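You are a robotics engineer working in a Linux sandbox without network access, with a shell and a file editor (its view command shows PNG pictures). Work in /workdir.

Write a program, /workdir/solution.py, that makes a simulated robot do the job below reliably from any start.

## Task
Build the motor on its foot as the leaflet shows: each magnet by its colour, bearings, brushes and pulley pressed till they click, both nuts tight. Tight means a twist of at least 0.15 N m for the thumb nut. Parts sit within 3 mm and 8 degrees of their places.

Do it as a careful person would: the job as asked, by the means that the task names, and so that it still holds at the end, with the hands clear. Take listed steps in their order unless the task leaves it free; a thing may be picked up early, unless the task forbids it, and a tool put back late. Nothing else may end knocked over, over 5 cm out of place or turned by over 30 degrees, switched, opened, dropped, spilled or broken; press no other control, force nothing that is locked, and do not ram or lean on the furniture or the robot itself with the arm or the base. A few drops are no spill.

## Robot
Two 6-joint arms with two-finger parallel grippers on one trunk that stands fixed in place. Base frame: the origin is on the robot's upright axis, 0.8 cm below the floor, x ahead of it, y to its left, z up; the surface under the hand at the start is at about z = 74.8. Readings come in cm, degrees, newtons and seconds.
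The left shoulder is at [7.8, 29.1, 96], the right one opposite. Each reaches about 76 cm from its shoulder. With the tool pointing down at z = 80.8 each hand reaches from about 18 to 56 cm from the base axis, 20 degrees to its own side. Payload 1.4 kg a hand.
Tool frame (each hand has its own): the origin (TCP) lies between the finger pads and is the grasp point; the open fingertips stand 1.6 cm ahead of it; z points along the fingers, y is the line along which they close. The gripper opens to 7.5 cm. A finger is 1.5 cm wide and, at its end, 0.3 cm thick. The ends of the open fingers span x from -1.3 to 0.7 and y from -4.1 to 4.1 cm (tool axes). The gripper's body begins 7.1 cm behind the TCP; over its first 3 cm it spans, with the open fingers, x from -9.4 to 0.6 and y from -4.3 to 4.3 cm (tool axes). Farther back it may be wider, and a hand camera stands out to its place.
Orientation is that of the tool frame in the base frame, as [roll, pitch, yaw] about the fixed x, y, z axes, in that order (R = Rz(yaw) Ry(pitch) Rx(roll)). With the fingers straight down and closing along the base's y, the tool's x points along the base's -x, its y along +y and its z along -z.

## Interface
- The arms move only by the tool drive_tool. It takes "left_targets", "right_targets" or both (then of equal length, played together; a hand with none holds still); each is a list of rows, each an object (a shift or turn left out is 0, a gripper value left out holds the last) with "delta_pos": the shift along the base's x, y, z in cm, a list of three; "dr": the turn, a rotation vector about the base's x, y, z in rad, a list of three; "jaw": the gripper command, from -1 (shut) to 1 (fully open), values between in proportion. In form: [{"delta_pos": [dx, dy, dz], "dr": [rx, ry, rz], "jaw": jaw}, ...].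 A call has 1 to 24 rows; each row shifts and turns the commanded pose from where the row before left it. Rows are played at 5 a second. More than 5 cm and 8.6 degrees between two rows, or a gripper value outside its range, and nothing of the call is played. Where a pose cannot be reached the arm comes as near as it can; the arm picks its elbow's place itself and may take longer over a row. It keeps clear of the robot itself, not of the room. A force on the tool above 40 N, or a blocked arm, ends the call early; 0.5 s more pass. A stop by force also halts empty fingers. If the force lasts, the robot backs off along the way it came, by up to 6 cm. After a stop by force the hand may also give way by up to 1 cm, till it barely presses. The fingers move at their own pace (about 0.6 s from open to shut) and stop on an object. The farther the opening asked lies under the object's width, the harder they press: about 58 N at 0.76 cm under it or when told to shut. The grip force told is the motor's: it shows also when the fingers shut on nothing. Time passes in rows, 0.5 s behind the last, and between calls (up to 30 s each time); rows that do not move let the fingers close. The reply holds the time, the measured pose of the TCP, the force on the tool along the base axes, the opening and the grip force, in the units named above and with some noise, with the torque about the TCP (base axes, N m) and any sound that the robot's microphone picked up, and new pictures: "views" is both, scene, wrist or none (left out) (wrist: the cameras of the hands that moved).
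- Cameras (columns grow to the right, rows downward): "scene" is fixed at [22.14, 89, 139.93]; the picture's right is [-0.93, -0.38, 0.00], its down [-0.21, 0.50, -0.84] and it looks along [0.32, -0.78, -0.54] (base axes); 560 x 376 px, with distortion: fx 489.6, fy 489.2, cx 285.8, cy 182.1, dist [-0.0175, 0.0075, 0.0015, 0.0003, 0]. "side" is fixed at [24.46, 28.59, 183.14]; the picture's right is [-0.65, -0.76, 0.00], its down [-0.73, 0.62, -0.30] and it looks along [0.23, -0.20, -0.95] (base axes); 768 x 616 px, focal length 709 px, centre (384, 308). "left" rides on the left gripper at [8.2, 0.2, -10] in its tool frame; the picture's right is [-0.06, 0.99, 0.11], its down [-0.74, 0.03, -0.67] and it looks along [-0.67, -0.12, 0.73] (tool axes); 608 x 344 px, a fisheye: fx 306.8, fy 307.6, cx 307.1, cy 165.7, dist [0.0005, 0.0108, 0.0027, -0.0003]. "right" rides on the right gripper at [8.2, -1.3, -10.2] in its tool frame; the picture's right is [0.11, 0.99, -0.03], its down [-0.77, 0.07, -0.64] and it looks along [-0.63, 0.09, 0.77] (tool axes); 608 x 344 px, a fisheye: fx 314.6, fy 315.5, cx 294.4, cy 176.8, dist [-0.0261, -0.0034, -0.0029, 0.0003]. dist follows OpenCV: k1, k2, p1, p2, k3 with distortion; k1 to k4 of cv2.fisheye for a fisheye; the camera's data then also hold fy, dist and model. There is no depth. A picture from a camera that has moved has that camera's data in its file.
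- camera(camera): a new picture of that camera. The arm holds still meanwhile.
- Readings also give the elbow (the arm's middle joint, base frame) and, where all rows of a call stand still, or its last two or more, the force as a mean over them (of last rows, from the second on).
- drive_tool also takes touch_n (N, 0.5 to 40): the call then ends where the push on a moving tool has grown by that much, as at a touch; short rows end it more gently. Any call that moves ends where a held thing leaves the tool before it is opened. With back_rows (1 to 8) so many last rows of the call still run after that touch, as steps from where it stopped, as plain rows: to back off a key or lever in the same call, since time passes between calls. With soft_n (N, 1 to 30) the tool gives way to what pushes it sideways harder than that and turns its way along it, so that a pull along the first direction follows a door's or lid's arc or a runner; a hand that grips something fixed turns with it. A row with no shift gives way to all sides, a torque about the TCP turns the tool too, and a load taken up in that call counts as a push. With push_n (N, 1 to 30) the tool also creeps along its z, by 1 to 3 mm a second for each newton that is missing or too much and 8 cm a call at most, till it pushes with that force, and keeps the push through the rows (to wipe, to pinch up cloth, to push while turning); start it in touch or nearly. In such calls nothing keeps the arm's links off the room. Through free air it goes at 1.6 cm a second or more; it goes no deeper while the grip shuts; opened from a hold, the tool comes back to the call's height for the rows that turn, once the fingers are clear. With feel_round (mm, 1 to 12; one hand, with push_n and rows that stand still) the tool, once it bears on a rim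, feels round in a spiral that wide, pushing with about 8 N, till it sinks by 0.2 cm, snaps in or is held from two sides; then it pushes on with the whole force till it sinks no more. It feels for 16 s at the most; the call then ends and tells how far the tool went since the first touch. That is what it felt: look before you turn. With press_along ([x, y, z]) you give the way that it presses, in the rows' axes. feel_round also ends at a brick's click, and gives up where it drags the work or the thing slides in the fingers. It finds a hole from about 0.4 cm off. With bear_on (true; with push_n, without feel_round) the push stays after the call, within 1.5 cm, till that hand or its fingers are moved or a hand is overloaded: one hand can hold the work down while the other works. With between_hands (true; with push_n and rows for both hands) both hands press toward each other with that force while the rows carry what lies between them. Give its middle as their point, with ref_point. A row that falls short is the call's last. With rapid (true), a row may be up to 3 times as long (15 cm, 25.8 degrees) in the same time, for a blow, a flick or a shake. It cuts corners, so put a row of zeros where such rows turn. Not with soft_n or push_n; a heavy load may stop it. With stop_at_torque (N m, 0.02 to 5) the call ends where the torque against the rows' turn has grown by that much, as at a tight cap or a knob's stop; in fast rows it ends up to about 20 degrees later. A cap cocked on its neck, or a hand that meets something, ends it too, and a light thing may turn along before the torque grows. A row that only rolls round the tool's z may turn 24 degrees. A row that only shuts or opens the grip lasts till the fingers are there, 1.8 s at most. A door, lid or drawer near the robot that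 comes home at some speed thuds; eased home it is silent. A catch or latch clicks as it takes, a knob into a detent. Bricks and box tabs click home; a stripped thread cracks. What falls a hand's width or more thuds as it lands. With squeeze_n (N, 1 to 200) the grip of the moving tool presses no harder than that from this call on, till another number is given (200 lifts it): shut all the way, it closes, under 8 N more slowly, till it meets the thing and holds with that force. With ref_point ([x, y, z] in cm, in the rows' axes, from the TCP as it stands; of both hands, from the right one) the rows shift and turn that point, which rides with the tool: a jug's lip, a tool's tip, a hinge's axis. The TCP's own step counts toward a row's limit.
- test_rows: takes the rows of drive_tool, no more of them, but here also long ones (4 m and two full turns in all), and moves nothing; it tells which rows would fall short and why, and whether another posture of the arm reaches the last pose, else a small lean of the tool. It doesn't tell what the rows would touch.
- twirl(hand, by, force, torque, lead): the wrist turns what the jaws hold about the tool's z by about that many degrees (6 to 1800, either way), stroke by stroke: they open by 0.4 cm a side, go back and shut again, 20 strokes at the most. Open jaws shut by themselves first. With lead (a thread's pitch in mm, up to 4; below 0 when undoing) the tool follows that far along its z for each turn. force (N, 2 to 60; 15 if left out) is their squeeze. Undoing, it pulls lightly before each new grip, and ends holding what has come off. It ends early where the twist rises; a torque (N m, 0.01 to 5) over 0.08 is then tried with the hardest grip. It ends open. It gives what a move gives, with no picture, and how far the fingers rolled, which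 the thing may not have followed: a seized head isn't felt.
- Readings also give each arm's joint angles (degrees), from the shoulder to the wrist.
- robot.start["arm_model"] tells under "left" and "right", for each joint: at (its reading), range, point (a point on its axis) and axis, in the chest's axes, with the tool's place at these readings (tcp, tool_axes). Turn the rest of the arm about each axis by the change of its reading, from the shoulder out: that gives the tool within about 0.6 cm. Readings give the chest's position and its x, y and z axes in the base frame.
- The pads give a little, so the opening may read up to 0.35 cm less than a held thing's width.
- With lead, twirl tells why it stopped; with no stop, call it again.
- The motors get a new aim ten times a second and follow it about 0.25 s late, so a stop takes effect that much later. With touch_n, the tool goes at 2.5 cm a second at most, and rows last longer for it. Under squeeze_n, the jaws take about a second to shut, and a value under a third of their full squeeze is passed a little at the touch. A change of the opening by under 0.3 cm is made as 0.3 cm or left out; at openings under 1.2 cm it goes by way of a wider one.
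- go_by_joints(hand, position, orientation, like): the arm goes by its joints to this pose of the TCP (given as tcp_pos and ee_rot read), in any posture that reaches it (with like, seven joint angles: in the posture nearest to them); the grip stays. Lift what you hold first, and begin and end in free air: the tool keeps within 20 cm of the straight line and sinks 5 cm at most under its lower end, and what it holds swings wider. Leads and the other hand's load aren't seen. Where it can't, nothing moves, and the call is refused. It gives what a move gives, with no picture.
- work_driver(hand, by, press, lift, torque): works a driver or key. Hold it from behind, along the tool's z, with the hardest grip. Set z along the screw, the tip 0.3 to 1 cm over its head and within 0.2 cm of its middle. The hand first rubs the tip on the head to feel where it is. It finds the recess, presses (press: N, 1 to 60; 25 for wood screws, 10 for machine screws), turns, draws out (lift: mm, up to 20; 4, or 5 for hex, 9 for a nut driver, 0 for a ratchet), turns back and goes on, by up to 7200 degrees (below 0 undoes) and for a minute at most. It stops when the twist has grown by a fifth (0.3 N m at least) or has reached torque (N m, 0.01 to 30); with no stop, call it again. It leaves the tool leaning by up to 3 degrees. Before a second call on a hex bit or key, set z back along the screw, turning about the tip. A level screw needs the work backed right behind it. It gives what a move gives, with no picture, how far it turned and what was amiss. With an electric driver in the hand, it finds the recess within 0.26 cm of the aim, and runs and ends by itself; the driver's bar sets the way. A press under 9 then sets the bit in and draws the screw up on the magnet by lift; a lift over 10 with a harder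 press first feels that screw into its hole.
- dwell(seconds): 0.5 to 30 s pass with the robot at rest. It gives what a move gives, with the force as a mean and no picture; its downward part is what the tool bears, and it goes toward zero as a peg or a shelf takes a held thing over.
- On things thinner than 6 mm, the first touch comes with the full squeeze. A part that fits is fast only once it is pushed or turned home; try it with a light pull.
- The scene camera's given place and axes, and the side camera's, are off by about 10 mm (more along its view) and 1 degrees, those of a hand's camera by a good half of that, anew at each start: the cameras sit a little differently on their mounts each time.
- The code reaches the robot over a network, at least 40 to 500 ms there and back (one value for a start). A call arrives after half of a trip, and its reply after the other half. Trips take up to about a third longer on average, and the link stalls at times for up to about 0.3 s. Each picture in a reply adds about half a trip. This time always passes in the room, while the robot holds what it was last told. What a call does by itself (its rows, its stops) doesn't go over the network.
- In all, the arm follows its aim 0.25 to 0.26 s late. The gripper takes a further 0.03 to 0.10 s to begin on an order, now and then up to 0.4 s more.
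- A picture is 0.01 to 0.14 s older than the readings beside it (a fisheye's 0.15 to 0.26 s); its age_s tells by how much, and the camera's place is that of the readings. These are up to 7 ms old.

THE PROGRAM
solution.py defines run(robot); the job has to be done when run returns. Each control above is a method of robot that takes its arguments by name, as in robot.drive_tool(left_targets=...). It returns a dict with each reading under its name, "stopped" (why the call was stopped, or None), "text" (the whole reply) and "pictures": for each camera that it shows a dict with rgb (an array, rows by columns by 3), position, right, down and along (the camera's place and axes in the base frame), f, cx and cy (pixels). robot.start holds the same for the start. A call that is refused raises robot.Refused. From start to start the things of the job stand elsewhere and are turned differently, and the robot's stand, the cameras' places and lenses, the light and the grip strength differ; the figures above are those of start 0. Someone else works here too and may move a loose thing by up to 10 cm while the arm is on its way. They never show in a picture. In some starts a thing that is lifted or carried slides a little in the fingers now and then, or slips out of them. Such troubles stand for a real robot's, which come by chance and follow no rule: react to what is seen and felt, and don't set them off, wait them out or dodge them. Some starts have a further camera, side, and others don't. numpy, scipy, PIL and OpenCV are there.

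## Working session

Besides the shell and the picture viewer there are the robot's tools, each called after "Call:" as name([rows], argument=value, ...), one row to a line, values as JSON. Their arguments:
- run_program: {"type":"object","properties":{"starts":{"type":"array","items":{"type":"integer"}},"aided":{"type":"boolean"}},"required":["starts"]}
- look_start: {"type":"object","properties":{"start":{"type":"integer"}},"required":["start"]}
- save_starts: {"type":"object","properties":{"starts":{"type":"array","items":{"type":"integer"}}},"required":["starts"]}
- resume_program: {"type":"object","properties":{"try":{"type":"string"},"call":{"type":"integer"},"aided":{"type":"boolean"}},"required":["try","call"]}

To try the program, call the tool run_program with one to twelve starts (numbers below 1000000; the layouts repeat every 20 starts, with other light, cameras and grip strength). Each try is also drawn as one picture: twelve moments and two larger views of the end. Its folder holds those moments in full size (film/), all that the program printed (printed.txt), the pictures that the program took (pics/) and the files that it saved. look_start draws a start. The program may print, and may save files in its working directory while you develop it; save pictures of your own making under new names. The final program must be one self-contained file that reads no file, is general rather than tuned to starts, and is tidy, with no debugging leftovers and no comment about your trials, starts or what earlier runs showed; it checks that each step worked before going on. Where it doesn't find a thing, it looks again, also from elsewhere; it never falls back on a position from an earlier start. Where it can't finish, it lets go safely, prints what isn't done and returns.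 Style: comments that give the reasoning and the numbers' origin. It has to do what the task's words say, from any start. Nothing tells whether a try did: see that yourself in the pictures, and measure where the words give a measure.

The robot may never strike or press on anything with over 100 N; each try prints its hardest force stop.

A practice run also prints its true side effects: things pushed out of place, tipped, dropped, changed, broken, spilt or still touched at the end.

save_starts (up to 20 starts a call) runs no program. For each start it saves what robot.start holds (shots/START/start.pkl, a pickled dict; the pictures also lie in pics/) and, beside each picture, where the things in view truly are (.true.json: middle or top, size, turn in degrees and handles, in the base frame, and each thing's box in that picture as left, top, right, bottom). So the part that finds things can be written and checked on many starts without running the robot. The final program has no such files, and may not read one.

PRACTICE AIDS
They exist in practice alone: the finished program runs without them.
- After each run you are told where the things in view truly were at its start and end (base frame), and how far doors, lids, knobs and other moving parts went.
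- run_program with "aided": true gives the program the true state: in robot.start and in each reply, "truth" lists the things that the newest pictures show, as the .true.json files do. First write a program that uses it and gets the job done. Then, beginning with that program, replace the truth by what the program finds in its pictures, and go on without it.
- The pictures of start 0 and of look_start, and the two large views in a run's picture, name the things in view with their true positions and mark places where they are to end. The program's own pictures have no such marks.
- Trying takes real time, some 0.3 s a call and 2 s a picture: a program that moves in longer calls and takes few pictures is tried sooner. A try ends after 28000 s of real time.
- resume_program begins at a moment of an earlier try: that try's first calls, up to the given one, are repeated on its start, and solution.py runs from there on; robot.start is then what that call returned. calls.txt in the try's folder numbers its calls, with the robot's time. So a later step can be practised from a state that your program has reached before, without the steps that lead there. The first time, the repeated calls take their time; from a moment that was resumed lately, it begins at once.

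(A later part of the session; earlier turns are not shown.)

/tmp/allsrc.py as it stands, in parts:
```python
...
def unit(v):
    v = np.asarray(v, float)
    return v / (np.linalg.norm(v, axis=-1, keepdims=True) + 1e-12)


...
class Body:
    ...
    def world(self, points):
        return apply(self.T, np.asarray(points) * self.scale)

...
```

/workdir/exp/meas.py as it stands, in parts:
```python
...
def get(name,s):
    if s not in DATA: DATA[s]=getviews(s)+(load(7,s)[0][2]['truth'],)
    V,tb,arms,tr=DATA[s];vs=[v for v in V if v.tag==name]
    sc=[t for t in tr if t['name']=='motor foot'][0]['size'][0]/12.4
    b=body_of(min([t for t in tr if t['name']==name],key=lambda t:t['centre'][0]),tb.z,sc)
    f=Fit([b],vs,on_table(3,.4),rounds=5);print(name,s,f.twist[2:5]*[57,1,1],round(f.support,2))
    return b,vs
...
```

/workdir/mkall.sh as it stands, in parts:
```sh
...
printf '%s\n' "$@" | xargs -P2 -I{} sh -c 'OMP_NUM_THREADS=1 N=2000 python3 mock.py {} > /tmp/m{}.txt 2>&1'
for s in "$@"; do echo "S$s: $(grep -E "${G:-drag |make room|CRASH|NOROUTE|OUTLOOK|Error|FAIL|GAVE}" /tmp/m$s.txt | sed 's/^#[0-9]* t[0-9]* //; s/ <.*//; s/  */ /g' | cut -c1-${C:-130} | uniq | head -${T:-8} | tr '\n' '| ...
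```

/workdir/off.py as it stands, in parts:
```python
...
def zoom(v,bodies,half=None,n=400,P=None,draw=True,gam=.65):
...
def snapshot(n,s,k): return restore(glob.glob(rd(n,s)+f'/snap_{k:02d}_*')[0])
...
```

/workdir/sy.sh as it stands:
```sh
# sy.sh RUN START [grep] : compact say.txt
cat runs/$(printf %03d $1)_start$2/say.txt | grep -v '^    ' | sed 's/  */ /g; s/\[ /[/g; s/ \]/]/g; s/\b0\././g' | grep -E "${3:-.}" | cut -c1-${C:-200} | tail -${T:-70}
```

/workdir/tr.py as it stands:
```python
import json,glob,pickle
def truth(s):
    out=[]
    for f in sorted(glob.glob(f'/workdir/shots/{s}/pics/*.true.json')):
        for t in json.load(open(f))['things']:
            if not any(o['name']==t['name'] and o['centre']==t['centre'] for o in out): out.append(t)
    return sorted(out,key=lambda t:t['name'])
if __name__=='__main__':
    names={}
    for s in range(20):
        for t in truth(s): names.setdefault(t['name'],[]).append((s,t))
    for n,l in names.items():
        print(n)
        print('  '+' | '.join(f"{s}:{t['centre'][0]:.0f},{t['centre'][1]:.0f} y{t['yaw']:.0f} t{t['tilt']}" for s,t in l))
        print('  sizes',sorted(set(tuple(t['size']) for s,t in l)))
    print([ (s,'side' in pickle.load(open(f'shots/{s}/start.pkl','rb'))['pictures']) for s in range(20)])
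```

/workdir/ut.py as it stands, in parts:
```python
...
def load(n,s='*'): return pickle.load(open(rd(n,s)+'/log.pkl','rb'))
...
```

```bash
cd /workdir && for s in 0 1 2 7; do echo S$s; grep -E '=====|enter|FAILURE' runs/023_start$s/say.txt | sed 's/  */ /g; s/\[ /[/g; s/ \]/]/g; s/\b0\././g; s/<.*//; s/^#[0-9]* t[0-9]* //; s/enter ([^)]*) at //; s/===== [0-9]* the /\n/' | cut -c1-60 | tr '\n' ' ' | sed 's/  */ /g'; echo; done; python3 - <<'E'
import json,glob
for s in range(20):
    out={}
    for f in sorted(glob.glob(f'/workdir/shots/{s}/pics/*.true.json')):
        J=json.load(open(f));J=J if isinstance(J,list) else [v for v in J.values() if isinstance(v,list)][0]
        for t in J:
            if 'magnet' in t['name']: out[t['name'][:3]]=(t['yaw'],t['tilt'])
    print(s,out,end='; ')
E
```

```text
S0
===== 0 finding the parts ===== 1 placing the foot FAILURE the shield slipped out ['place_foot', 'put_aside', ' lower bearing [.01 -. -.21]]> red magnet blue magnet armature [-.08 -.13 -.5]]> [-.02 -.05 -.11]]> [-.04 -.06 -.07]]> [.01 -. -.17]]> spacer [-.13 -.25 -.75]]> can [-.22 .21 -.77]]> [-.07 .07 -.39]]> shield [-.06 .05 -.38]]> [-.09 .07 -.62]]> upper bearing [-.14 -.12 .02]]> [-.21 -.12 -.68]]> first brush [.05 .63 -.02]]> [-.01 .66 .12]]> [.11 .52 .02]]> [-.31 .72 -.48]]> second brush [.02 .03 -.37]]> first nut [.02 .04 -.38]]> second nut [-.07 .03 -.35]]> ===== 14 tightening the nuts fan [-.14 .2 -.75]]> pulley [-.01 -.07 -.07]]> [. -.1 .03]]> [.13 -.03 .14]]> [-.11 -.17 -.05]]> [.02 .04 .15]]> [.01 -.11 .17]]> FAILURE the pulley doesn't go in ['fit_pulley', 'onto_shaft' [-.07 .1 -.58]]> 
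S1
===== 0 finding the parts ===== 1 placing the foot FAILURE the can slipped out ['place_foot', 'put_aside', 'fet lower bearing [-.05 -.04 -.16]]> red magnet blue magnet armature [-.03 -.15 -.3]]> [-.02 -.03 -.09]]> [-.01 -.04 -.14]]> [.06 -.11 -.39]]> spacer [.05 .04 .17]]> [-.06 -.07 -.5]]> can FAILURE no hand can get at the can ['fit_can', 'bring', 'fet FAILURE no hand can get at the can ['fit_can', 'bring', 'fet FAILURE no hand can get at the can ['fit_can', 'bring', 'fet FAILURE no hand can get at the can ['fit_can', 'bring', 'fet 
S2
===== 0 finding the parts ===== 1 placing the foot lower bearing [-. -.06 -.12]]> red magnet blue magnet armature [-.12 -.14 -.45]]> [-.15 -.18 .01]]> [-.03 -.06 -.12]]> [.02 -.06 -.15]]> spacer [-.09 .07 -.61]]> can [-.16 .13 -.59]]> [-.07 -.1 .05]]> [. -. .08]]> [.09 -.01 .05]]> [-.14 -.04 -.14]]> [-.06 .02 .03]]> [-.1 -.09 -.12]]> FAILURE the can doesn't go in ['fit_can', 'lead', 'enter'] [-.1 .09 -.4]]> [-.13 .1 -.5]]> shield [-.11 .11 -.64]]> [-.09 .04 -.39]]> upper bearing [-.14 -.12 -.7]]> first brush [-.07 -.06 -.79]]> second brush [.01 -.02 -.01]]> [.16 .12 .58]]> [-. -.14 -.57]]> first nut [-.09 -.05 -.34]]> second nut [-.02 -.02 -.34]]> ===== 14 tightening the nuts fan [-.08 -.13 -.78]]> pulley [-.03 .02 -.69]]> 
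S7
===== 0 finding the parts ===== 1 placing the foot lower bearing [-.06 -.05 -.21]]> red magnet blue magnet armature [-.29 -.42 -.65]]> [-.01 -.05 -.1]]> [-.05 -.09 -.23]]> spacer [-.07 -.11 -.65]]> can [-.13 -.18 -.55]]> [-.17 -.09 -.61]]> shield [-.08 .04 -.32]]> [-.06 . -.27]]> upper bearing [-.06 -.1 -.73]]> first brush [.24 -.17 -.21]]> FAILURE row 1 steps farther than a row can; nothing moved [' FAILURE row 1 steps farther than a row can; nothing moved [' FAILURE row 1 steps farther than a row can; nothing moved [' FAILURE row 1 steps farther than a row can; nothing moved [' 
0 {'red': (-90.0, 0), 'blu': (10.0, 90)}; 1 {'red': (-59.0, 90), 'blu': (-70.0, 90)}; 2 {'red': (-69.0, 0), 'blu': (-139.0, 90)}; 3 {'red': (-147.0, 90), 'blu': (89.0, 90)}; 4 {'red': (43.0, 90), 'blu': (100.0, 90)}; 5 {'red': (-85.0, 90), 'blu': (65.0, 90)}; 6 {'red': (-107.0, 90), 'blu': (-129.0, 90)}; 7 {'red': (113.0, 90), 'blu': (-110.0, 90)}; 8 {'red': (126.0, 90), 'blu': (37.0, 90)}; 9 {'red': (-148.0, 90), 'blu': (111.0, 90)}; 10 {'red': (-34.0, 90), 'blu': (81.0, 90)}; 11 {'red': (-124.0, 90), 'blu': (42.0, 90)}; 12 {'red': (-17.0, 90), 'blu': (62.0, 90)}; 13 {'red': (-31.0, 90), 'blu': (9.0, 90)}; 14 {'red': (-32.0, 90), 'blu': (162.0, 90)}; 15 {'red': (-49.0, 90), 'blu': (-17.0, 90)}; 16 {'red': (-176.0, 90), 'blu': (-103.0, 90)}; 17 {'red': (176.0, 90), 'blu': (-67.0, 90)}; 18 {'red': (76.0, 90), 'blu': (96.0, 90)}; 19 {'red': (10.0, 90), 'blu': (102.0, 90)}; 
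```

```bash
cd /workdir && f() { awk "/===== $2 /,/===== $3 /" runs/023_start$1/say.txt | grep -E "$4" | sed 's/  */ /g; s/\[ /[/g; s/ \]/]/g; s/\b0\././g; s/<.*//; s/ t[0-9]* / /' | cut -c1-110; }; f 0 10 11 'pick|aimed|enter|hold change|sunk|press|moved' | tail -16; f 0 16 17 'pick|aimed|enter|hold change|armature|moved' | head -24;  f 7 10 11 'pick|aimed|enter|hold change|sunk|press|TEXT'| tail -7
```

```text
#1194 aimed 5 [-.04 .13 .] h .32 [-.14 -.15 .07]
#1196 enter (0, 0) at [-.01 .66 .12]]>
#1199 motor moved [-3.36 .09 .67] sup .13 .47 629
#1199 weight .1 hold change [.01 -.03 .19 .02 .07 .23] sup .52 59 [.48 .51 .59 .17 .13 .15]
#1201 motor moved [3.16 -.04 -.72] sup .23 .35 500
#1222 aimed 5 [.07 -.11 .] h .38 [.07 -1. -.12]
#1224 enter (.08, 0) at [.11 .52 .02]]>
#1226 motor moved [-.2 . .15] sup .29 .28 476
#1227 motor moved [-2.89 .04 .57] sup .13 .48 629
#1227 weight .1 hold change [-.1 .71 .31 -. .02 -.01] sup .49 61 [.49 .52 .6 .17 .14 .14]
#1229 motor moved [2.79 -. -.72] sup .25 .33 493
#1269 aimed 5 [-.01 -.02 .] h .42 [.6 .17 .66]
#1271 enter (-.08, 0) at [-.31 .72 -.48]]>
#1273 sunk to [-. -.12 .02]
#1278 press 17 [1.3 . 13.6] [-.39 .22 -.5]
#1283 motor moved [-2.88 .02 .73] sup .14 .47 659
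#2285 pick pulley left lean 9 open 4.2 [.05 .01 . .01] sup .56
#2292 width 2.21 2.35 skew -0 moved [.01 .05 .07 .01] sup .40
#2300 armature [-1.51 .28 . . . -.01] sup .44 [.38 .48]
#2300 weight .1 hold change [.4 -2.16 -.03 -.03 . .02] sup .45 96 [.45 .45 .69 .12 .14 .16]
#2314 aimed 2 [-.01 -.02 .] h .50 [-1.27 -1.11 -.02]
#2316 enter (0, 0) at [-.01 -.07 -.07]]>
#2319 armature [-.42 .36 . . . .01] sup .61 [.74 .9]
#2319 weight .1 hold change [.08 -.12 -.01 .01 -. -.02] sup .44 100 [.44 .46 .69 .12 .13 .16]
#2330 aimed 1 [.01 -.02 .] h .59 [-. -.05 .01]
#2332 enter (0, 0) at [. -.1 .03]]>
#2335 armature [-.08 .07 . . -. .] sup .76 [.8 .98]
#2335 weight .1 hold change [.15 .14 .02 . . .] sup .43 99 [.45 .44 .69 .13 .15 .2]
#2347 aimed 1 [-.01 .02 .] h .39 [.31 -.2 .]
#2349 enter (.08, 0) at [.13 -.03 .14]]>
#2352 armature [-.13 .08 . . -. .] sup .80 [.88 1.11]
#2352 weight .1 hold change [-.25 -.05 .03 .01 -. -.01] sup .42 100 [.44 .45 .69 .12 .14 .18]
#2359 aimed 1 [.01 -. .] h .33 [.27 . .01]
#2361 enter (-.08, 0) at [-.11 -.17 -.05]]>
#2364 armature [-.09 .11 . . . -.] sup .69 [.99 1.21]
#2364 weight .1 hold change [-.04 .14 .01 .01 . -.] sup .43 99 [.43 .45 .69 .13 .15 .2]
#2386 aimed 2 [.01 -.01 .] h .30 [.45 .36 .01]
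#2388 enter (0, .08) at [.02 .04 .15]]>
#2391 armature [-.18 .14 . . . .] sup .86 [1.13 1.38]
#2391 weight .1 hold change [.07 -.15 . .01 .01 -.02] sup .43 98 [.45 .45 .69 .13 .16 .19]
#914 pick brush right lean -23 open 3.0 [-. . -.01 .] sup .54
#965 weight .1 hold change [-.17 .04 .54 .27 -.01 -.35] sup .61 58 [.66 .48 .56 .16 .23 .21]
#971 aimed 2 [-.02 -. .] h .42 [.47 -.57 .67]
#973 enter (0, 0) at [.24 -.17 -.21]]>
#975 sunk to [-.01 .1 1.39]
#977 sunk to [-.02 .16 1.41]
#987 press 32 [4.3 6.2 23.2] [-.94 -1.04 -2.23]
```

```bash
cd /workdir && cat src/f_fit.py; cat off.py; grep -n "def \|^class " src/e_table.py src/b_view.py src/a_geom.py | cut -d: -f3- | tr '\n' ';'
```

```text
# ---------------------------------------------------------------- fitting shapes to the edges in pictures

class Profiles:
    """How strong an edge a view shows at each half pixel across expected edges."""

    def __init__(self, view, points, directions, reach):
        self.view, self.points = view, points
        self.uv = view.project(points)
        ahead = unit(view.project(points + 0.02 * directions) - self.uv)
        self.normal = ahead[:, ::-1] * [1, -1]
        self.offsets = np.arange(-reach - 1.5, reach + 1.6, 0.5)
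        across = self.uv[:, None] + self.normal[:, None] * self.offsets[:, None]
        lines = sample(view.image(), across + ahead[:, None] * np.array([-1.3, 0, 1.3])[:, None, None, None], cv2.INTER_CUBIC)
        self.slope = gaussian_filter1d(lines.mean(0), 1.3, axis=1, order=1, mode="nearest") * 2
        skew = gaussian_filter1d(lines[2] - lines[0], 1.3, axis=1, mode="nearest") / 2.6
        self.raw = np.sqrt(np.maximum((self.slope ** 2).sum(-1) - (skew ** 2).sum(-1), 0))
        # Half strength at a step of some 8 % a pixel, which is well above the sensor's grain.
        level = 3 + 0.08 * lines[1].mean((1, 2))[:, None]
        crests = np.pad((self.raw[:, 1:-1] >= self.raw[:, :-2]) & (self.raw[:, 1:-1] > self.raw[:, 2:]), ((0, 0), (1, 1)))
        self.strength = crests * self.raw ** 2 / (self.raw ** 2 + level ** 2)

    def jacobian(self, pivot):
        """Pixels across each edge for a turn about pivot and for a shift."""
        shift = np.stack([((self.view.project(self.points + 0.01 * e) - self.uv) * self.normal).sum(1) * 100 for e in np.eye(3)], 1)
        return np.c_[np.cross(self.points - pivot, shift), shift]

    def peaks(self, expected, width):
        """The place and strength of the likeliest edge near the expected offsets."""
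        raw, rows = self.raw, np.arange(len(self.raw))
        merit = self.strength * raw ** 0.3 * np.exp(-0.5 * ((self.offsets - expected[:, None]) / width) ** 2)
        k = merit[:, 1:-1].argmax(1) + 1
        a, b, c = raw[rows, k - 1], raw[rows, k], raw[rows, k + 1]
        return self.offsets[k] + np.clip(0.25 * (c - a) / (2 * b - a - c + 1e-6), -0.25, 0.25), self.strength[rows, k]


def align(profiles, pivot, basis, offset, search, zoom=0.0):
    """The twist basis @ x that lays expected edges on seen ones; x + offset is a priori normal with unit spread.

    Returns x, its covariance, the share of the edges that is then found, and how large things look against their models.
    """
    Js = [p.jacobian(pivot) @ basis for p in profiles]
    size = basis.shape[1]
    x = np.zeros(size)
    if search:
        rng = np.random.default_rng(0)
        # Trials are spread where the pictures can tell them apart, and draw together round the best ones.
        pixels = math.sqrt(np.mean(np.vstack(Js) ** 2) * size)
        trials = np.vstack([x, rng.normal(0, 1.1, (900, size)) - offset])
        for spread in (0.3, 0.1, 0.0):
            merit = -0.004 * ((trials + offset) ** 2).sum(1)
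            for p, J in zip(profiles, Js):
                soft = math.hypot(pixels * spread, 1.2)
                table = np.minimum(2.5 * soft * gaussian_filter1d(p.strength[::2], soft, axis=1, mode="constant"), 1)
                table[:, [0, -1]] = 0
                k = np.clip((J[::2] @ trials.T - p.offsets[0]) * 2 + 0.5, 0, table.shape[1] - 1).astype(int)
                merit += np.take_along_axis(table, k, 1).sum(0) * 2 / sum(map(len, Js))
            best = trials[np.argsort(-merit)[:10]]
            trials = np.vstack([best, np.repeat(best, 50, 0) + rng.normal(0, spread + 1e-9, (500, size))])
        x = best[0]
    # A thing's size in a picture tells its distance only roughly, so each view may scale it a little.
    count = len(profiles)
    Js = [np.c_[J, np.outer(p.jacobian(pivot)[:, 3:] @ (pivot - p.view.T[:3, 3]) * zoom, own)] for p, J, own in zip(profiles, Js, np.eye(count))]
    x, offset = np.pad(x, (0, count)), np.pad(offset, (0, count))
    for width in (2.0, 1.4, 1.0, 0.8, 0.8):
        H, g, found = np.eye(len(x)), x + offset, []
        for p, J in zip(profiles, Js):
            place, strength = p.peaks(J @ x, width)
            miss = J @ x - place
            found.append(strength / (1 + (miss / width) ** 2) ** 2)
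            # Half a pixel of error per edge point; neighbours share much of theirs.
            weight = found[-1] / 0.5 ** 2 * min(1, 150 / len(J))
            H, g = H + J.T @ (J * weight[:, None]), g + J.T @ (miss * weight)
        x = x - np.linalg.solve(H, g)
    return x[:size], np.linalg.inv(H)[:size, :size], np.concatenate(found).mean(), 1 - zoom * np.average(x[size:], weights=[f.sum() + 1 for f in found])


def unhidden(view, points, others):
    """Which points the view shows, with the hands as they stood and the other bodies in the way."""
    eye = view.T[:3, 3]
    seen = sample(view.lens.lit, view.project(points), cv2.INTER_NEAREST) > 0
    for tool, width in view.hands():
        a, b = (apply(inverse(tool), p) for p in (points, eye))
        for piece in HAND:
            seen &= ~piece.blocks(a, b, width, 0.14)
    rays = unit(eye - points)
    for other in others:
        seen &= other.entries(points, rays, 0.025).min(0) > np.linalg.norm(eye - points, axis=-1)
    return seen


def spread(turn, shift):
    """A basis of twists from the spreads of the turn (degrees) and of the shift (cm) along the base's axes."""
    sigma = np.r_[np.radians(turn) * np.ones(3), np.array(shift) * np.ones(3)]
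    return np.diag(sigma)[:, sigma > 0]


def on_table(turn, shift):
    return spread((0, 0, turn), (shift, shift, 0))


class Fit:
    """Moves bodies, as one rigid group, onto their edges in the views."""

    def __init__(self, bodies, views, basis, others=(), rounds=3, search=True, pivot=None, zoom=0.02):
        self.pivot, self.x = bodies[0].middle() if pivot is None else pivot, np.zeros(basis.shape[1])
        self.support, self.count, self.doubt = 0.0, 0, basis @ basis.T
        self.change, self.size = np.eye(4), 1.0
        starts = [body.T for body in bodies]
        for turn in range(rounds):
            wide, profiles = search and turn < (rounds + 1) // 3, []
            for view in views:
                eye, edges = view.T[:3, 3], []
                for body in bodies:
                    points, directions = body.edges(eye)
                    seen = unhidden(view, points, [b for b in (*bodies, *others) if b is not body])
                    seen &= np.abs((unit(points - eye) * directions).sum(1)) < 0.97
                    edges.append(np.c_[points, directions][seen])
                edges = np.vstack(edges)
                if len(edges) >= 6:
                    sway = np.abs(basis[3:]).max() + np.abs(basis[:3]).max() * bodies[0].shape.radius
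                    reach = min(3 + 2.2 * sway * view.lens.focal[0] / np.linalg.norm(eye - self.pivot), 60) if wide else 4
                    profiles.append(Profiles(view, edges[:, :3], edges[:, 3:], round(reach)))
            if not profiles:
                self.support, self.count = 0.0, 0
                break
            step, doubt, self.support, self.size = align(profiles, self.pivot + (basis @ self.x)[3:], basis, self.x, wide, zoom)
            self.x, self.doubt = self.x + step, basis @ doubt @ basis.T
            self.count = sum(len(p.uv) for p in profiles)
            self.change = moved(pose(None, self.pivot), basis @ self.x) @ pose(None, -self.pivot)
            for body, T in zip(bodies, starts):
                body.T = self.change @ T
        self.twist = basis @ self.x


def widening_fit(bodies, views, bases, others, enough, **options):
    """Fits with ever wider spreads till enough of the edges are found; a wider fit has to be clearly the better one."""
    best = None
    for basis in bases:
        fit = Fit([body.at(body.T) for body in bodies], views, basis, others, rounds=6 if best else 4, **options)
        if not best or fit.support > 1.2 * best.support + 0.02:
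            best = fit
        if best.support > enough:
            break
    for body in bodies:
        body.T = best.change @ body.T
    return best


def finger_edges(width, eye):
    points, directions = [], []
    for side, (k, count) in itertools.product((1, -1), enumerate((14, 4, 3, 14, 20, 6))):
        # The pad's edges are outlines only when the camera looks at the pad's face.
        if k >= 2 or width / 2 - side * eye[1] > 1.0 and width > 1.5:
            a, b = (FINGER_OUTLINES[side][k:k + 2] + [0, width / 2, 0]) * [1, side, 1]
            margin = 0.3 if count < 5 else 0.1
            points.append(a + (b - a) * np.linspace(margin, 1 - margin, count)[:, None])
            directions.append(np.tile(unit(b - a), (count, 1)))
    return np.vstack(points), np.vstack(directions)


def find_mount(arm, views):
    """Where the camera truly sits on the hand: the fingers, open and shut, are its calibration target."""
    basis, x, eye = spread(0.45, (0.45, 0.45, 0.65)), np.zeros(6), arm.stated_mount[:3, 3]
    for reach in (50, 50, 4, 4, 4):
        profiles = []
        for view in views:
            view.T = moved(arm.stated_mount, basis @ x)
            profiles.append(Profiles(view, *finger_edges(view.width if view.width > 0.05 else SHUT, eye), reach))
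        step, doubt, support, _ = align(profiles, eye, -basis, x, reach > 4)
        x = x + step
    if support < 0.4:
        x, doubt = 0 * x, np.eye(6)
    arm.mount = arm.seen_mount = moved(arm.stated_mount, basis @ x)
    arm.mount_information = np.linalg.inv(basis @ doubt @ basis.T + np.diag(POSE_DOUBT ** 2))
    for view in views:
        view.T = view.predicted()
    return support
import sys;sys.path.insert(0,'/workdir')
from ut import *
_s=''.join(open(f).read() for f in sorted(glob.glob('/workdir/src/*.py'))+['/workdir/exp/dev.py']);open('/tmp/allsrc.py','w').write(_s);exec(compile(_s,'/tmp/allsrc.py','exec'))
def say(*a): print(*a)
def ck(n,s,name): return restore(rd(n,s)+f'/ck_{name}.pkl')
def zoom(v,bodies,half=None,n=400,P=None,draw=True,gam=.65):
    P=bodies[0].middle() if P is None else P;half=half or bodies[0].shape.radius*1.05
    c=v.T[:3,3];z=unit(P-c);x=unit(np.cross(z,UP));y=np.cross(z,x)
    g=np.linspace(-half,half,n);U,W=np.meshgrid(g,g)
    uv=v.project(P+U[...,None]*x+W[...,None]*y).astype(np.float32)
    im=cv2.remap(np.ascontiguousarray(v.rgb[:,:,::-1]),uv,None,cv2.INTER_LANCZOS4);im=(255*(im/255.)**gam).astype(np.uint8)
    for b in bodies if draw else ():
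        p,_=b.edges(c);p=p[unhidden(v,p,[o for o in bodies if o is not b])]-c;p=p*(np.linalg.norm(P-c)/(p@z))[:,None]
        for a in (np.c_[p@x,p@y]/half+1)/2*(n-1): cv2.circle(im,tuple(int(k) for k in a*16),14,(255,0,255),-1,cv2.LINE_AA,4)
    return im
def mosaic(tb,V):
    S=np.zeros(MAP_SIZE[::-1]+(3,));W=np.zeros(MAP_SIZE[::-1])
    for v in V:
        uv,sh=tb.lookup(v);w=(cv2.remap(v.free,uv,None,cv2.INTER_LINEAR)>.99)*sh**6
        S+=cv2.remap(v.rgb,uv,None,cv2.INTER_LINEAR)*w[...,None];W+=w
    return np.ascontiguousarray((S/(W[...,None]+1e-30))[...,::-1].astype(np.uint8).transpose(1,0,2)[::-1,::-1])
def snapshot(n,s,k): return restore(glob.glob(rd(n,s)+f'/snap_{k:02d}_*')[0])
def drawballs(im,v,P,half,B):
    c=v.T[:3,3];z=unit(P-c);x=unit(np.cross(z,UP));y=np.cross(z,x);n=len(im)
    p=B[:,:3]-c;k=np.linalg.norm(P-c)/(p@z);p=p*k[:,None]
    for a,r in zip((np.c_[p@x,p@y]/half+1)/2*(n-1),B[:,3]*k/half*n/2): cv2.circle(im,tuple(int(u) for u in a),int(abs(r)),(0,255,255),1,cv2.LINE_AA)
    return im
def joints(n,s,side,a,b,base=0):
    L=load(n,s);k=Kinematics(pickle.load(open(f'/workdir/shots/{s%20}/start.pkl','rb')),side);q0=None;c=np.zeros(6)
    for j in range(a-base,min(b-base+1,len(L))):
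        nm,kk,o=L[j]
        if side+'_targets' not in kk: print(j+base,nm);continue
        q=np.array(o[side+'_joint angles'])[[0,1,3,4,5,6]]
        if q0 is None: q0=q;print(q0)
        else: c=c+sum(np.degrees(np.linalg.solve(k.jacobian(q),np.r_[r['dr'],r['delta_pos']])) for r in kk[side+'_targets'])
        print(j+base,len(kk[side+'_targets']),'c',' '.join('%5.1f'%x for x in c),' q',' '.join('%5.1f'%x for x in q-q0),'F',' '.join('%3.0f'%x for x in o[side+'_contact_force']))
exec(open('/workdir/exp/aid.py').read())
from tr import truth as _truth
def surveyed(s,fit=True):
    n=13 if s in(0,7,12,18) else 21;w,V=ck(n,s,'survey');T=_truth(s) if n==13 else pickle.load(open(rd(n,s)+'/truth.pkl','rb'))
    for v in V: v.floats=None
    if fit: populate(w,V,T)
    return w,V,T
def nearest(V,b,n=3): return sorted([v for v in V if v.shows(v.project(b.middle()[None]))[0]],key=lambda v:np.linalg.norm(v.T[:3,3]-b.middle()))[:n]
SURVEYED=[*range(15),18]
class View:;    def __init__(self, arm, picture):;    def free(self):;    def image(self):;    def hands(self):;    def angles(self):;    def predicted(self):;    def jacobian(self):;    def doubt(self):;    def project(self, points):;    def shows(self, uv):;    def logs(self):;def tints(logs):;class Grain:;    def __init__(self, texture, weight, soft=0.0):;    def flow(self, other):;        def mean(x):;class Table:;    def __init__(self, height):;    def points(self, cells):;    def learn_colour(self, views):;    def lookup(self, view, window=None):;    def grain(self, view, window=None, hidden=None):;    def rays(self, view, cells):;    def hits(self, T, rays):;    def coarse_matches(self, views):;    def fine_matches(self, views):;    def adjust(self, arms, views, matches, rounds):;            def add(index, J, r, information=None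):;    def calibrate(self, arms, views):;    def register(self, view, hidden=None):;def sample(image, uv, method=cv2.INTER_LINEAR):;def blur(image, sigma):;def disc(radius):;def stated_pose(picture):;class Lens:;    def __init__(self, picture):;    def bend(self, t):;    def project(self, points):;    def rays(self, uv):;def unit(v):;def rot(vector):;def rotvec(matrix):;def pose(turn=None, place=(0, 0, 0)):;def inverse(T):;def apply(T, points):;def difference(A, B):;def moved(T, twist):;def shifted(T, shift):;def about(axis, degrees):;def wrap(degrees):;def signed_angle(a, b, axis):;class Kinematics:;    def __init__(self, start, side):;    def links(self, q):;    def forward(self, q):;    def solve(self, T):;    def jacobian(self, q, point=None):;    def refine(self, q, T):;
```

```bash
cd /workdir && awk '/def register/,/^$/' src/e_table.py; sed -n '/^class View/,$p' src/b_view.py; ls runs/023_start0/snap* | sed 's/.*snap_//' | tr '\n' ' '
```

```text
    def register(self, view, hidden=None):
        """Corrects a new picture's camera pose by the map; the arm's model fills in what the grain leaves open."""
        middle = (view.T[:2, 3] + 16 * view.T[:2, 2] - MAP_LOW) * GRID
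        low = np.clip((middle - 30 * GRID).astype(int), 0, np.array(MAP_SIZE) - 60 * GRID)
        window = (tuple(low), tuple(low + 60 * GRID))
        cut = np.s_[low[1]:low[1] + 60 * GRID, low[0]:low[0] + 60 * GRID]
        mapped = self.sum[cut] / (self.weight[cut] + 1e-6)
        expected, information = view.predicted(), np.linalg.inv(2 * view.doubt())
        H = information
        for soft in (2.0, 0.8, 0.0):
            texture, known = self.grain(view, window, hidden)
            cells, shift, weight = Grain(texture, known, soft).flow(Grain(mapped, self.weight[cut], soft))
            rays, places = self.rays(view, cells + low - shift / 2), self.points(cells + low + shift / 2)[:, :2]
            for tolerance in (12, 5, 2, 2):
                x, J = self.hits(view.T, rays)
                r = (weight @ (x - places)[..., None])[..., 0]
                trust = 1 / np.hypot(1, np.linalg.norm(r, axis=1) / tolerance)
                J, r = (weight @ J * trust[:, None, None]).reshape(-1, 6), (r * trust[:, None]).ravel()
                H = J.T @ J + information
                view.T = moved(view.T, -np.linalg.solve(H, J.T @ r + information @ difference(view.T, expected)))
        view.information, view.patches = H, len(cells)
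01_bearing.pkl 02_donebearing.pkl 03_doneredmagnet.pkl 04_donebluemagnet.pkl 05_armature.pkl 06_armature.pkl 07_armature.pkl 08_armature.pkl 09_donearmature.pkl 10_spacer.pkl 11_donespacer.pkl 12_can.pkl 13_can.pkl 14_donecan.pkl 15_shield.pkl 16_shield.pkl 17_doneshield.pkl 18_bearing.pkl 19_bearing.pkl 20_donebearing.pkl 21_brush.pkl 22_brush.pkl 23_brush.pkl 24_brush.pkl 25_donebrush.pkl 26_brush.pkl 27_donebrush.pkl 28_nut.pkl 29_nut.pkl 30_fan.pkl 31_donefan.pkl 32_pulley.pkl 33_pulley.pkl 34_pulley.pkl 35_pulley.pkl 36_pulley.pkl 37_pulley.pkl 38_pulley.pkl 39_donepulley.pkl 
```

```bash
cd /workdir && export OMP_NUM_THREADS=1 && sed -n '/^class View/,/def logs/p' src/e_table.py | grep -v '^$' | head -48; grep -n "DOUBT =" src/*.py; cat > /tmp/t.py <<'E'
from off import *
ims=[]
for k in (22,):
    V,B,H=snapshot(23,0,k)
    for v in V:
        print(k,v.arm.side,v.patches,np.sqrt(np.diag(np.linalg.inv(v.information)))*[57,57,57,10,10,10],'%.2f'%v.fit.support,v.fit.twist*[57,57,57,10,10,10])
        ims.append(cv2.resize(v.rgb[:,:,::-1],(600,340)))
row=[]
for k in (32,37):
    V,B,H=snapshot(23,0,k);a=[b for b in B if b.kind=='armature'][0]
    for v in V:
        print(k,v.arm.side,v.patches,np.sqrt(np.diag(np.linalg.inv(v.information)))*[57,57,57,10,10,10],'%.2f'%v.fit.support,v.fit.twist*[57,57,57,10,10,10],unit(v.T[:3,3]-a.world([0,0,10.8])))
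        row.append(zoom(v,[b for b in B if b.kind in('armature','fan','shield','nut')],3.2,300,a.world([0,0,10.3])))
cv2.imwrite('/tmp/a.png',np.vstack([np.hstack(ims),np.hstack(row)]))
E
python3 /tmp/t.py 2>&1 || (cp /tmp/t.py t_.py; python3 t_.py)
```

```text
class View:
    """One picture of a hand camera with the arm's state; T is the best estimate of the camera's pose."""
    def __init__(self, arm, picture):
        self.arm, self.lens, self.rgb = arm, arm.lens, np.ascontiguousarray(picture["rgb"])
        self.q = arm.kin.refine(arm.q, stated_pose(picture) @ inverse(arm.stated_mount))
        self.slack, self.width = arm.slack.copy(), arm.width
        self.T = self.predicted()
        self.other_hand = (arm.other.tool(), arm.other.width)
        self.floats = None
    @property
    def free(self):
        return hand_mask(self.arm, self.width)
    def image(self):
        if self.floats is None:
            self.floats = self.rgb.astype(np.float32)
        return self.floats
    def hands(self):
        return (self.T @ inverse(self.arm.mount), self.width), self.other_hand
    def angles(self):
        return self.q + self.arm.bend(self.q) - self.slack
    def predicted(self):
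        return self.arm.kin.forward(self.angles()) @ self.arm.mount
    def jacobian(self):
        return self.arm.kin.jacobian(self.angles(), self.T[:3, 3]) * math.radians(1)
    def doubt(self):
        J = self.jacobian() * JOINT_DOUBT
        return J @ J.T + np.diag(POSE_DOUBT ** 2)
    def project(self, points):
        return self.lens.project((points - self.T[:3, 3]) @ self.T[:3, :3])
    def shows(self, uv):
        return sample(self.free, uv) > 0.99
    def logs(self):
src/e_table.py:9:JOINT_DOUBT = np.array([0.14, 0.1, 0.1, 0.16, 0.16, 0.2])
src/e_table.py:10:POSE_DOUBT = np.array([0.001] * 3 + [0.03] * 3)
22 left 0 [0.22 0.37 0.3  1.41 1.28 1.11] 0.30 [-0.55  0.65  0.15 -1.41  1.6   0.32]
22 right 84 [0.02 0.03 0.02 0.11 0.17 0.18] 0.47 [ 0.05  0.07  0.02 -0.24 -0.15  0.22]
32 left 84 [0.03 0.03 0.02 0.14 0.18 0.14] 0.41 [-0.04  0.03 -0.01  0.05 -0.16 -0.48] [-0.38  0.48  0.79]
32 right 54 [0.05 0.06 0.03 0.24 0.27 0.35] 0.43 [ 0.02 -0.06  0.02  0.27  0.55 -0.39] [-0.56 -0.77  0.32]
37 left 72 [0.03 0.02 0.02 0.15 0.2  0.13] 0.42 [ 0.04  0.04 -0.02 -0.01 -0.02 -0.16] [-0.38  0.49  0.79]
37 right 55 [0.05 0.05 0.03 0.23 0.25 0.32] 0.44 [ 0.03 -0.03  0.01  0.31  0.34 -0.36] [-0.56 -0.77  0.31]
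```

View /tmp/a.png

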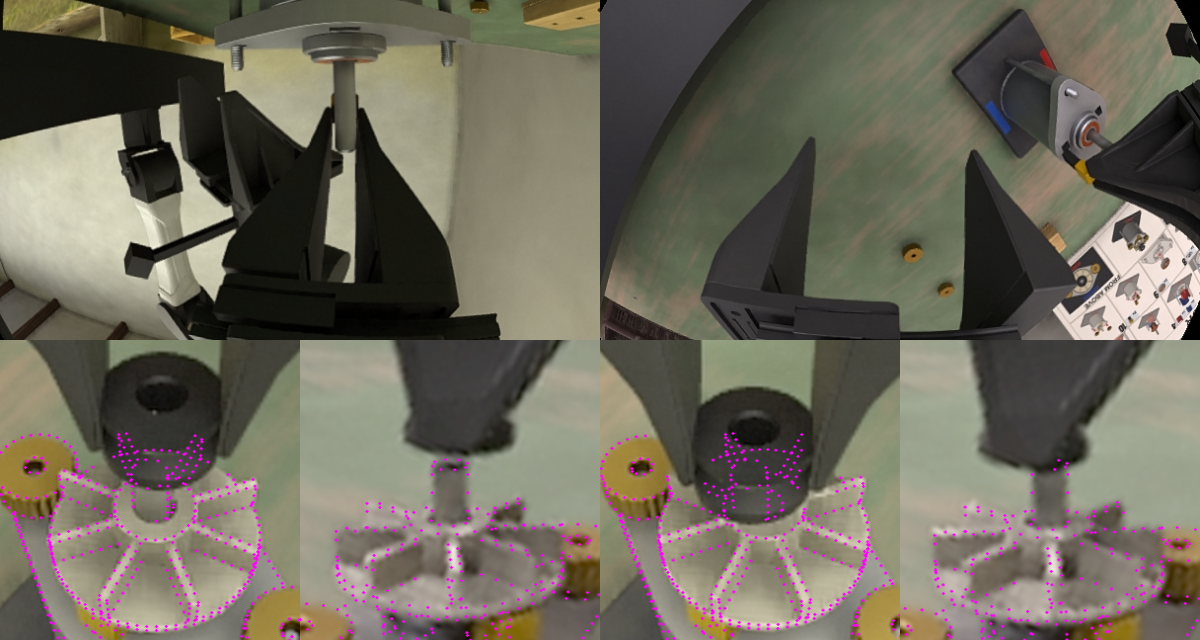

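```bash
cd /workdir && cat > /tmp/tm.py <<'E'
import pickle,numpy as np,sys,collections,os
for d in sys.argv[1:]:
    L=pickle.load(open(f'runs/{d}/log.pkl','rb'));S=collections.defaultdict(lambda:np.zeros(4))
    for (_,_,a),(n,k,o) in zip(L,L[1:]):
        r=len(k.get('left_targets') or k.get('right_targets') or [])
        key=n if n!='drive_tool' else '1' if r==1 else '2-8' if r<9 else '9+'
        if 'clock' in o: t=o['clock']
        S[key]+=[1,r,o.get('clock',t)-a.get('clock',t),o['wall']]
    print(d,{k:v.round().astype(int).tolist() for k,v in S.items()}, 'wall',int(os.path.getmtime(f'runs/{d}/log.pkl')-os.path.getmtime(f'runs/{d}/ck_00.pkl')))
E
python3 /tmp/tm.py 023_start0 023_start2; nproc; grep -E "fetch|drag " runs/023_start2/say.txt | awk '{print $NF}' | tr '\n' ' '; T=16 C=150 sh sy.sh 23 1 '^#(7[0-9]|[89][0-9]|1[0-3][0-9]) .*(pick|FAIL|found|rests|down|fetch|drag|LOOK)'
```

```text
023_start0 {'9+': [314, 5173, 609, 1305], 'camera': [454, 0, 0, 474], '1': [1147, 1147, 1041, 1006], '2-8': [599, 3151, 746, 1599]} wall 4593
023_start2 {'9+': [277, 4720, 594, 1140], 'camera': [404, 0, 0, 400], '1': [859, 859, 692, 681], '2-8': [528, 2828, 643, 1428]} wall 3829
2
1s 1.1s 0.6s 0.3s 0.8s 0.7s 1.4s 0.9s 0.5s 0.5s 0.3s 0.3s 0.5s 0.4s 0.3s 0.5s 0.8s 0.3s 0.3s 0.5s 0.6s 0.6s #74 t152 FAILURE the can slipped out ['place_foot', 'put_aside', 'fetch', 'lift', 'slide', 'follow', 'play'] <foot [54.9 -9.0] y-102 t0 [73.3 82.8]> <
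#86 t176 LOOK AGAIN ['can'] [43.63 -4.23 73.31]
#96 t200 found
#96 t200 found can[76.8 -1.7]0/.37
#96 t200 drag 3.2 [33. 3.] 180 w 3.5 [] 1s
#99 t216 pick foot right lean 19 open 4.7 [. .01 . .01] sup .46
#127 t255 dragged None [.9 -12.2 3.9] [-3.91 -2. -.85 1.3 -2.23 .17]
#138 t281 fetch bearing hops 1 cost 3.6 .5s
```

```bash
cd /workdir && cat > /tmp/t.py <<'E'
import pickle,numpy as np
for d,nm,a,b in (('023_start1','can',66,76),('023_start0','shield',70,79)):
    L=pickle.load(open(f'runs/{d}/log.pkl','rb'));last=None
    for i,(n,k,o) in enumerate(L[:700]):
        if a<=i<=b and n!='camera':
            s='left' if 'left_targets' in k else 'right';R=k[s+'_targets']
            print(i,s,len(R),np.round(np.sum([r['delta_pos'] for r in R],0),1),o[s+'_tcp_pos'],o[s+'_ee_rot'],o[s+'_grip_width'],o[s+'_grip_force'],o['stopped'],o.get('heard'))
        for t in o.get('truth') or []:
            if nm in t['name'] and (last is None or np.linalg.norm(np.subtract(t['centre'],last))>(1 if i<90 else 6)): last=t['centre'];print('  ',i,round(o['clock']),t['centre'],t['tilt'])
E
python3 /tmp/t.py | cut -c1-170 | head -50; grep -h -i "slip\|trouble\|moved" runs/023_start[0127]/printed.txt | head; ls runs/023_start1 | grep -v "snap\|ck_"
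```

```text
   0 0 [43.1, -5.1, 76.4] 0
66 right 1 [-0.  -0.  -0.1] [42.95, -4.52, 79.45] [178.7, 15.0, 176.7] 7.5 0.0 None None
67 right 1 [-0.  -0.  -0.1] [42.95, -4.52, 79.45] [178.7, 15.0, 176.7] 7.5 0.0 None None
68 right 1 [-0.  -0.  -0.1] [42.98, -4.49, 79.43] [178.7, 15.0, 176.7] 7.5 0.0 None None
69 right 1 [-0.  -0.  -0.1] [42.98, -4.49, 79.43] [178.7, 15.0, 176.7] 7.5 0.0 None None
70 right 1 [-0.  -0.  -0.1] [42.96, -4.56, 79.33] [178.7, 15.0, 176.7] 7.5 0.2 None None
71 right 1 [0.7 0.5 0.6] [43.1, -4.48, 79.34] [178.5, 15.3, 176.6] 7.5 0.0 None None
72 right 3 [-0.4 -0.3 -0. ] [43.08, -4.48, 79.35] [178.5, 15.3, 176.6] 5.77 59.2 None None
74 right 8 [0.8 0.6 5.4] [43.54, -4.22, 83.0] [177.8, 16.2, 176.4] 0.0 42.1 stopped in row 8 (right hand): the held thing left the tool; the commanded pose is now the mea
75 left 3 [-0.8  0.  -1.4] [40.45, 27.75, 77.6] [179.9, -1.1, 177.8] 3.94 0.1 None None
76 right 3 [0. 0. 0.] [43.53, -4.22, 82.99] [177.8, 16.2, 176.4] 0.0 42.2 None None
   126 251 [32.7, 3.7, 76.4] 0
   0 0 [34.4, 6.6, 75.5] 0
70 left 1 [ 0. -0.  0.] [34.55, 6.12, 76.8] [179.2, 18.3, 151.8] 7.46 0.1 None None
71 left 1 [-0.8  0.7 -0.1] [34.47, 6.16, 76.77] [179.2, 18.1, 151.8] 7.46 0.0 None None
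72 left 1 [-0.  0. -0.] [34.35, 6.2, 76.76] [179.2, 17.9, 151.8] 7.46 0.0 None None
73 left 1 [-0.  0. -0.] [34.34, 6.2, 76.77] [179.2, 17.9, 151.8] 7.46 0.0 None None
74 left 1 [-0.  0. -0.] [34.26, 6.3, 76.73] [179.1, 17.5, 151.7] 7.46 0.0 None None
75 left 3 [ 0.2 -0.3  0. ] [34.26, 6.29, 76.73] [179.1, 17.6, 151.7] 5.59 58.1 None None
77 left 8 [ 0.6 -0.5  4.3] [34.23, 6.41, 79.6] [179.1, 17.5, 151.8] 0.0 44.8 stopped in row 8 (left hand): the held thing left the tool; the commanded pose is now the mea
78 left 3 [0. 0. 0.] [34.23, 6.41, 79.6] [179.1, 17.5, 151.8] 0.0 44.2 None None
79 left 3 [0. 0. 0.] [34.23, 6.41, 79.59] [179.1, 17.5, 151.8] 1.01 0.1 None None
   114 250 [47.6, 24.5, 77.3] 0
Trouble: the shield slipped out.
Trouble: the pulley doesn't go in.
Trouble: the can slipped out.
Trouble: no hand can get at the can.
Trouble: no hand can get at the can.
Trouble: no hand can get at the can.
Trouble: no hand can get at the can.
Trouble: the can doesn't go in.
Trouble: row 1 steps farther than a row can; nothing moved.
Trouble: row 1 steps farther than a row can; nothing moved.
calls.txt
film
film.png
log.pkl
pics
printed.txt
say.txt
solution.py
```

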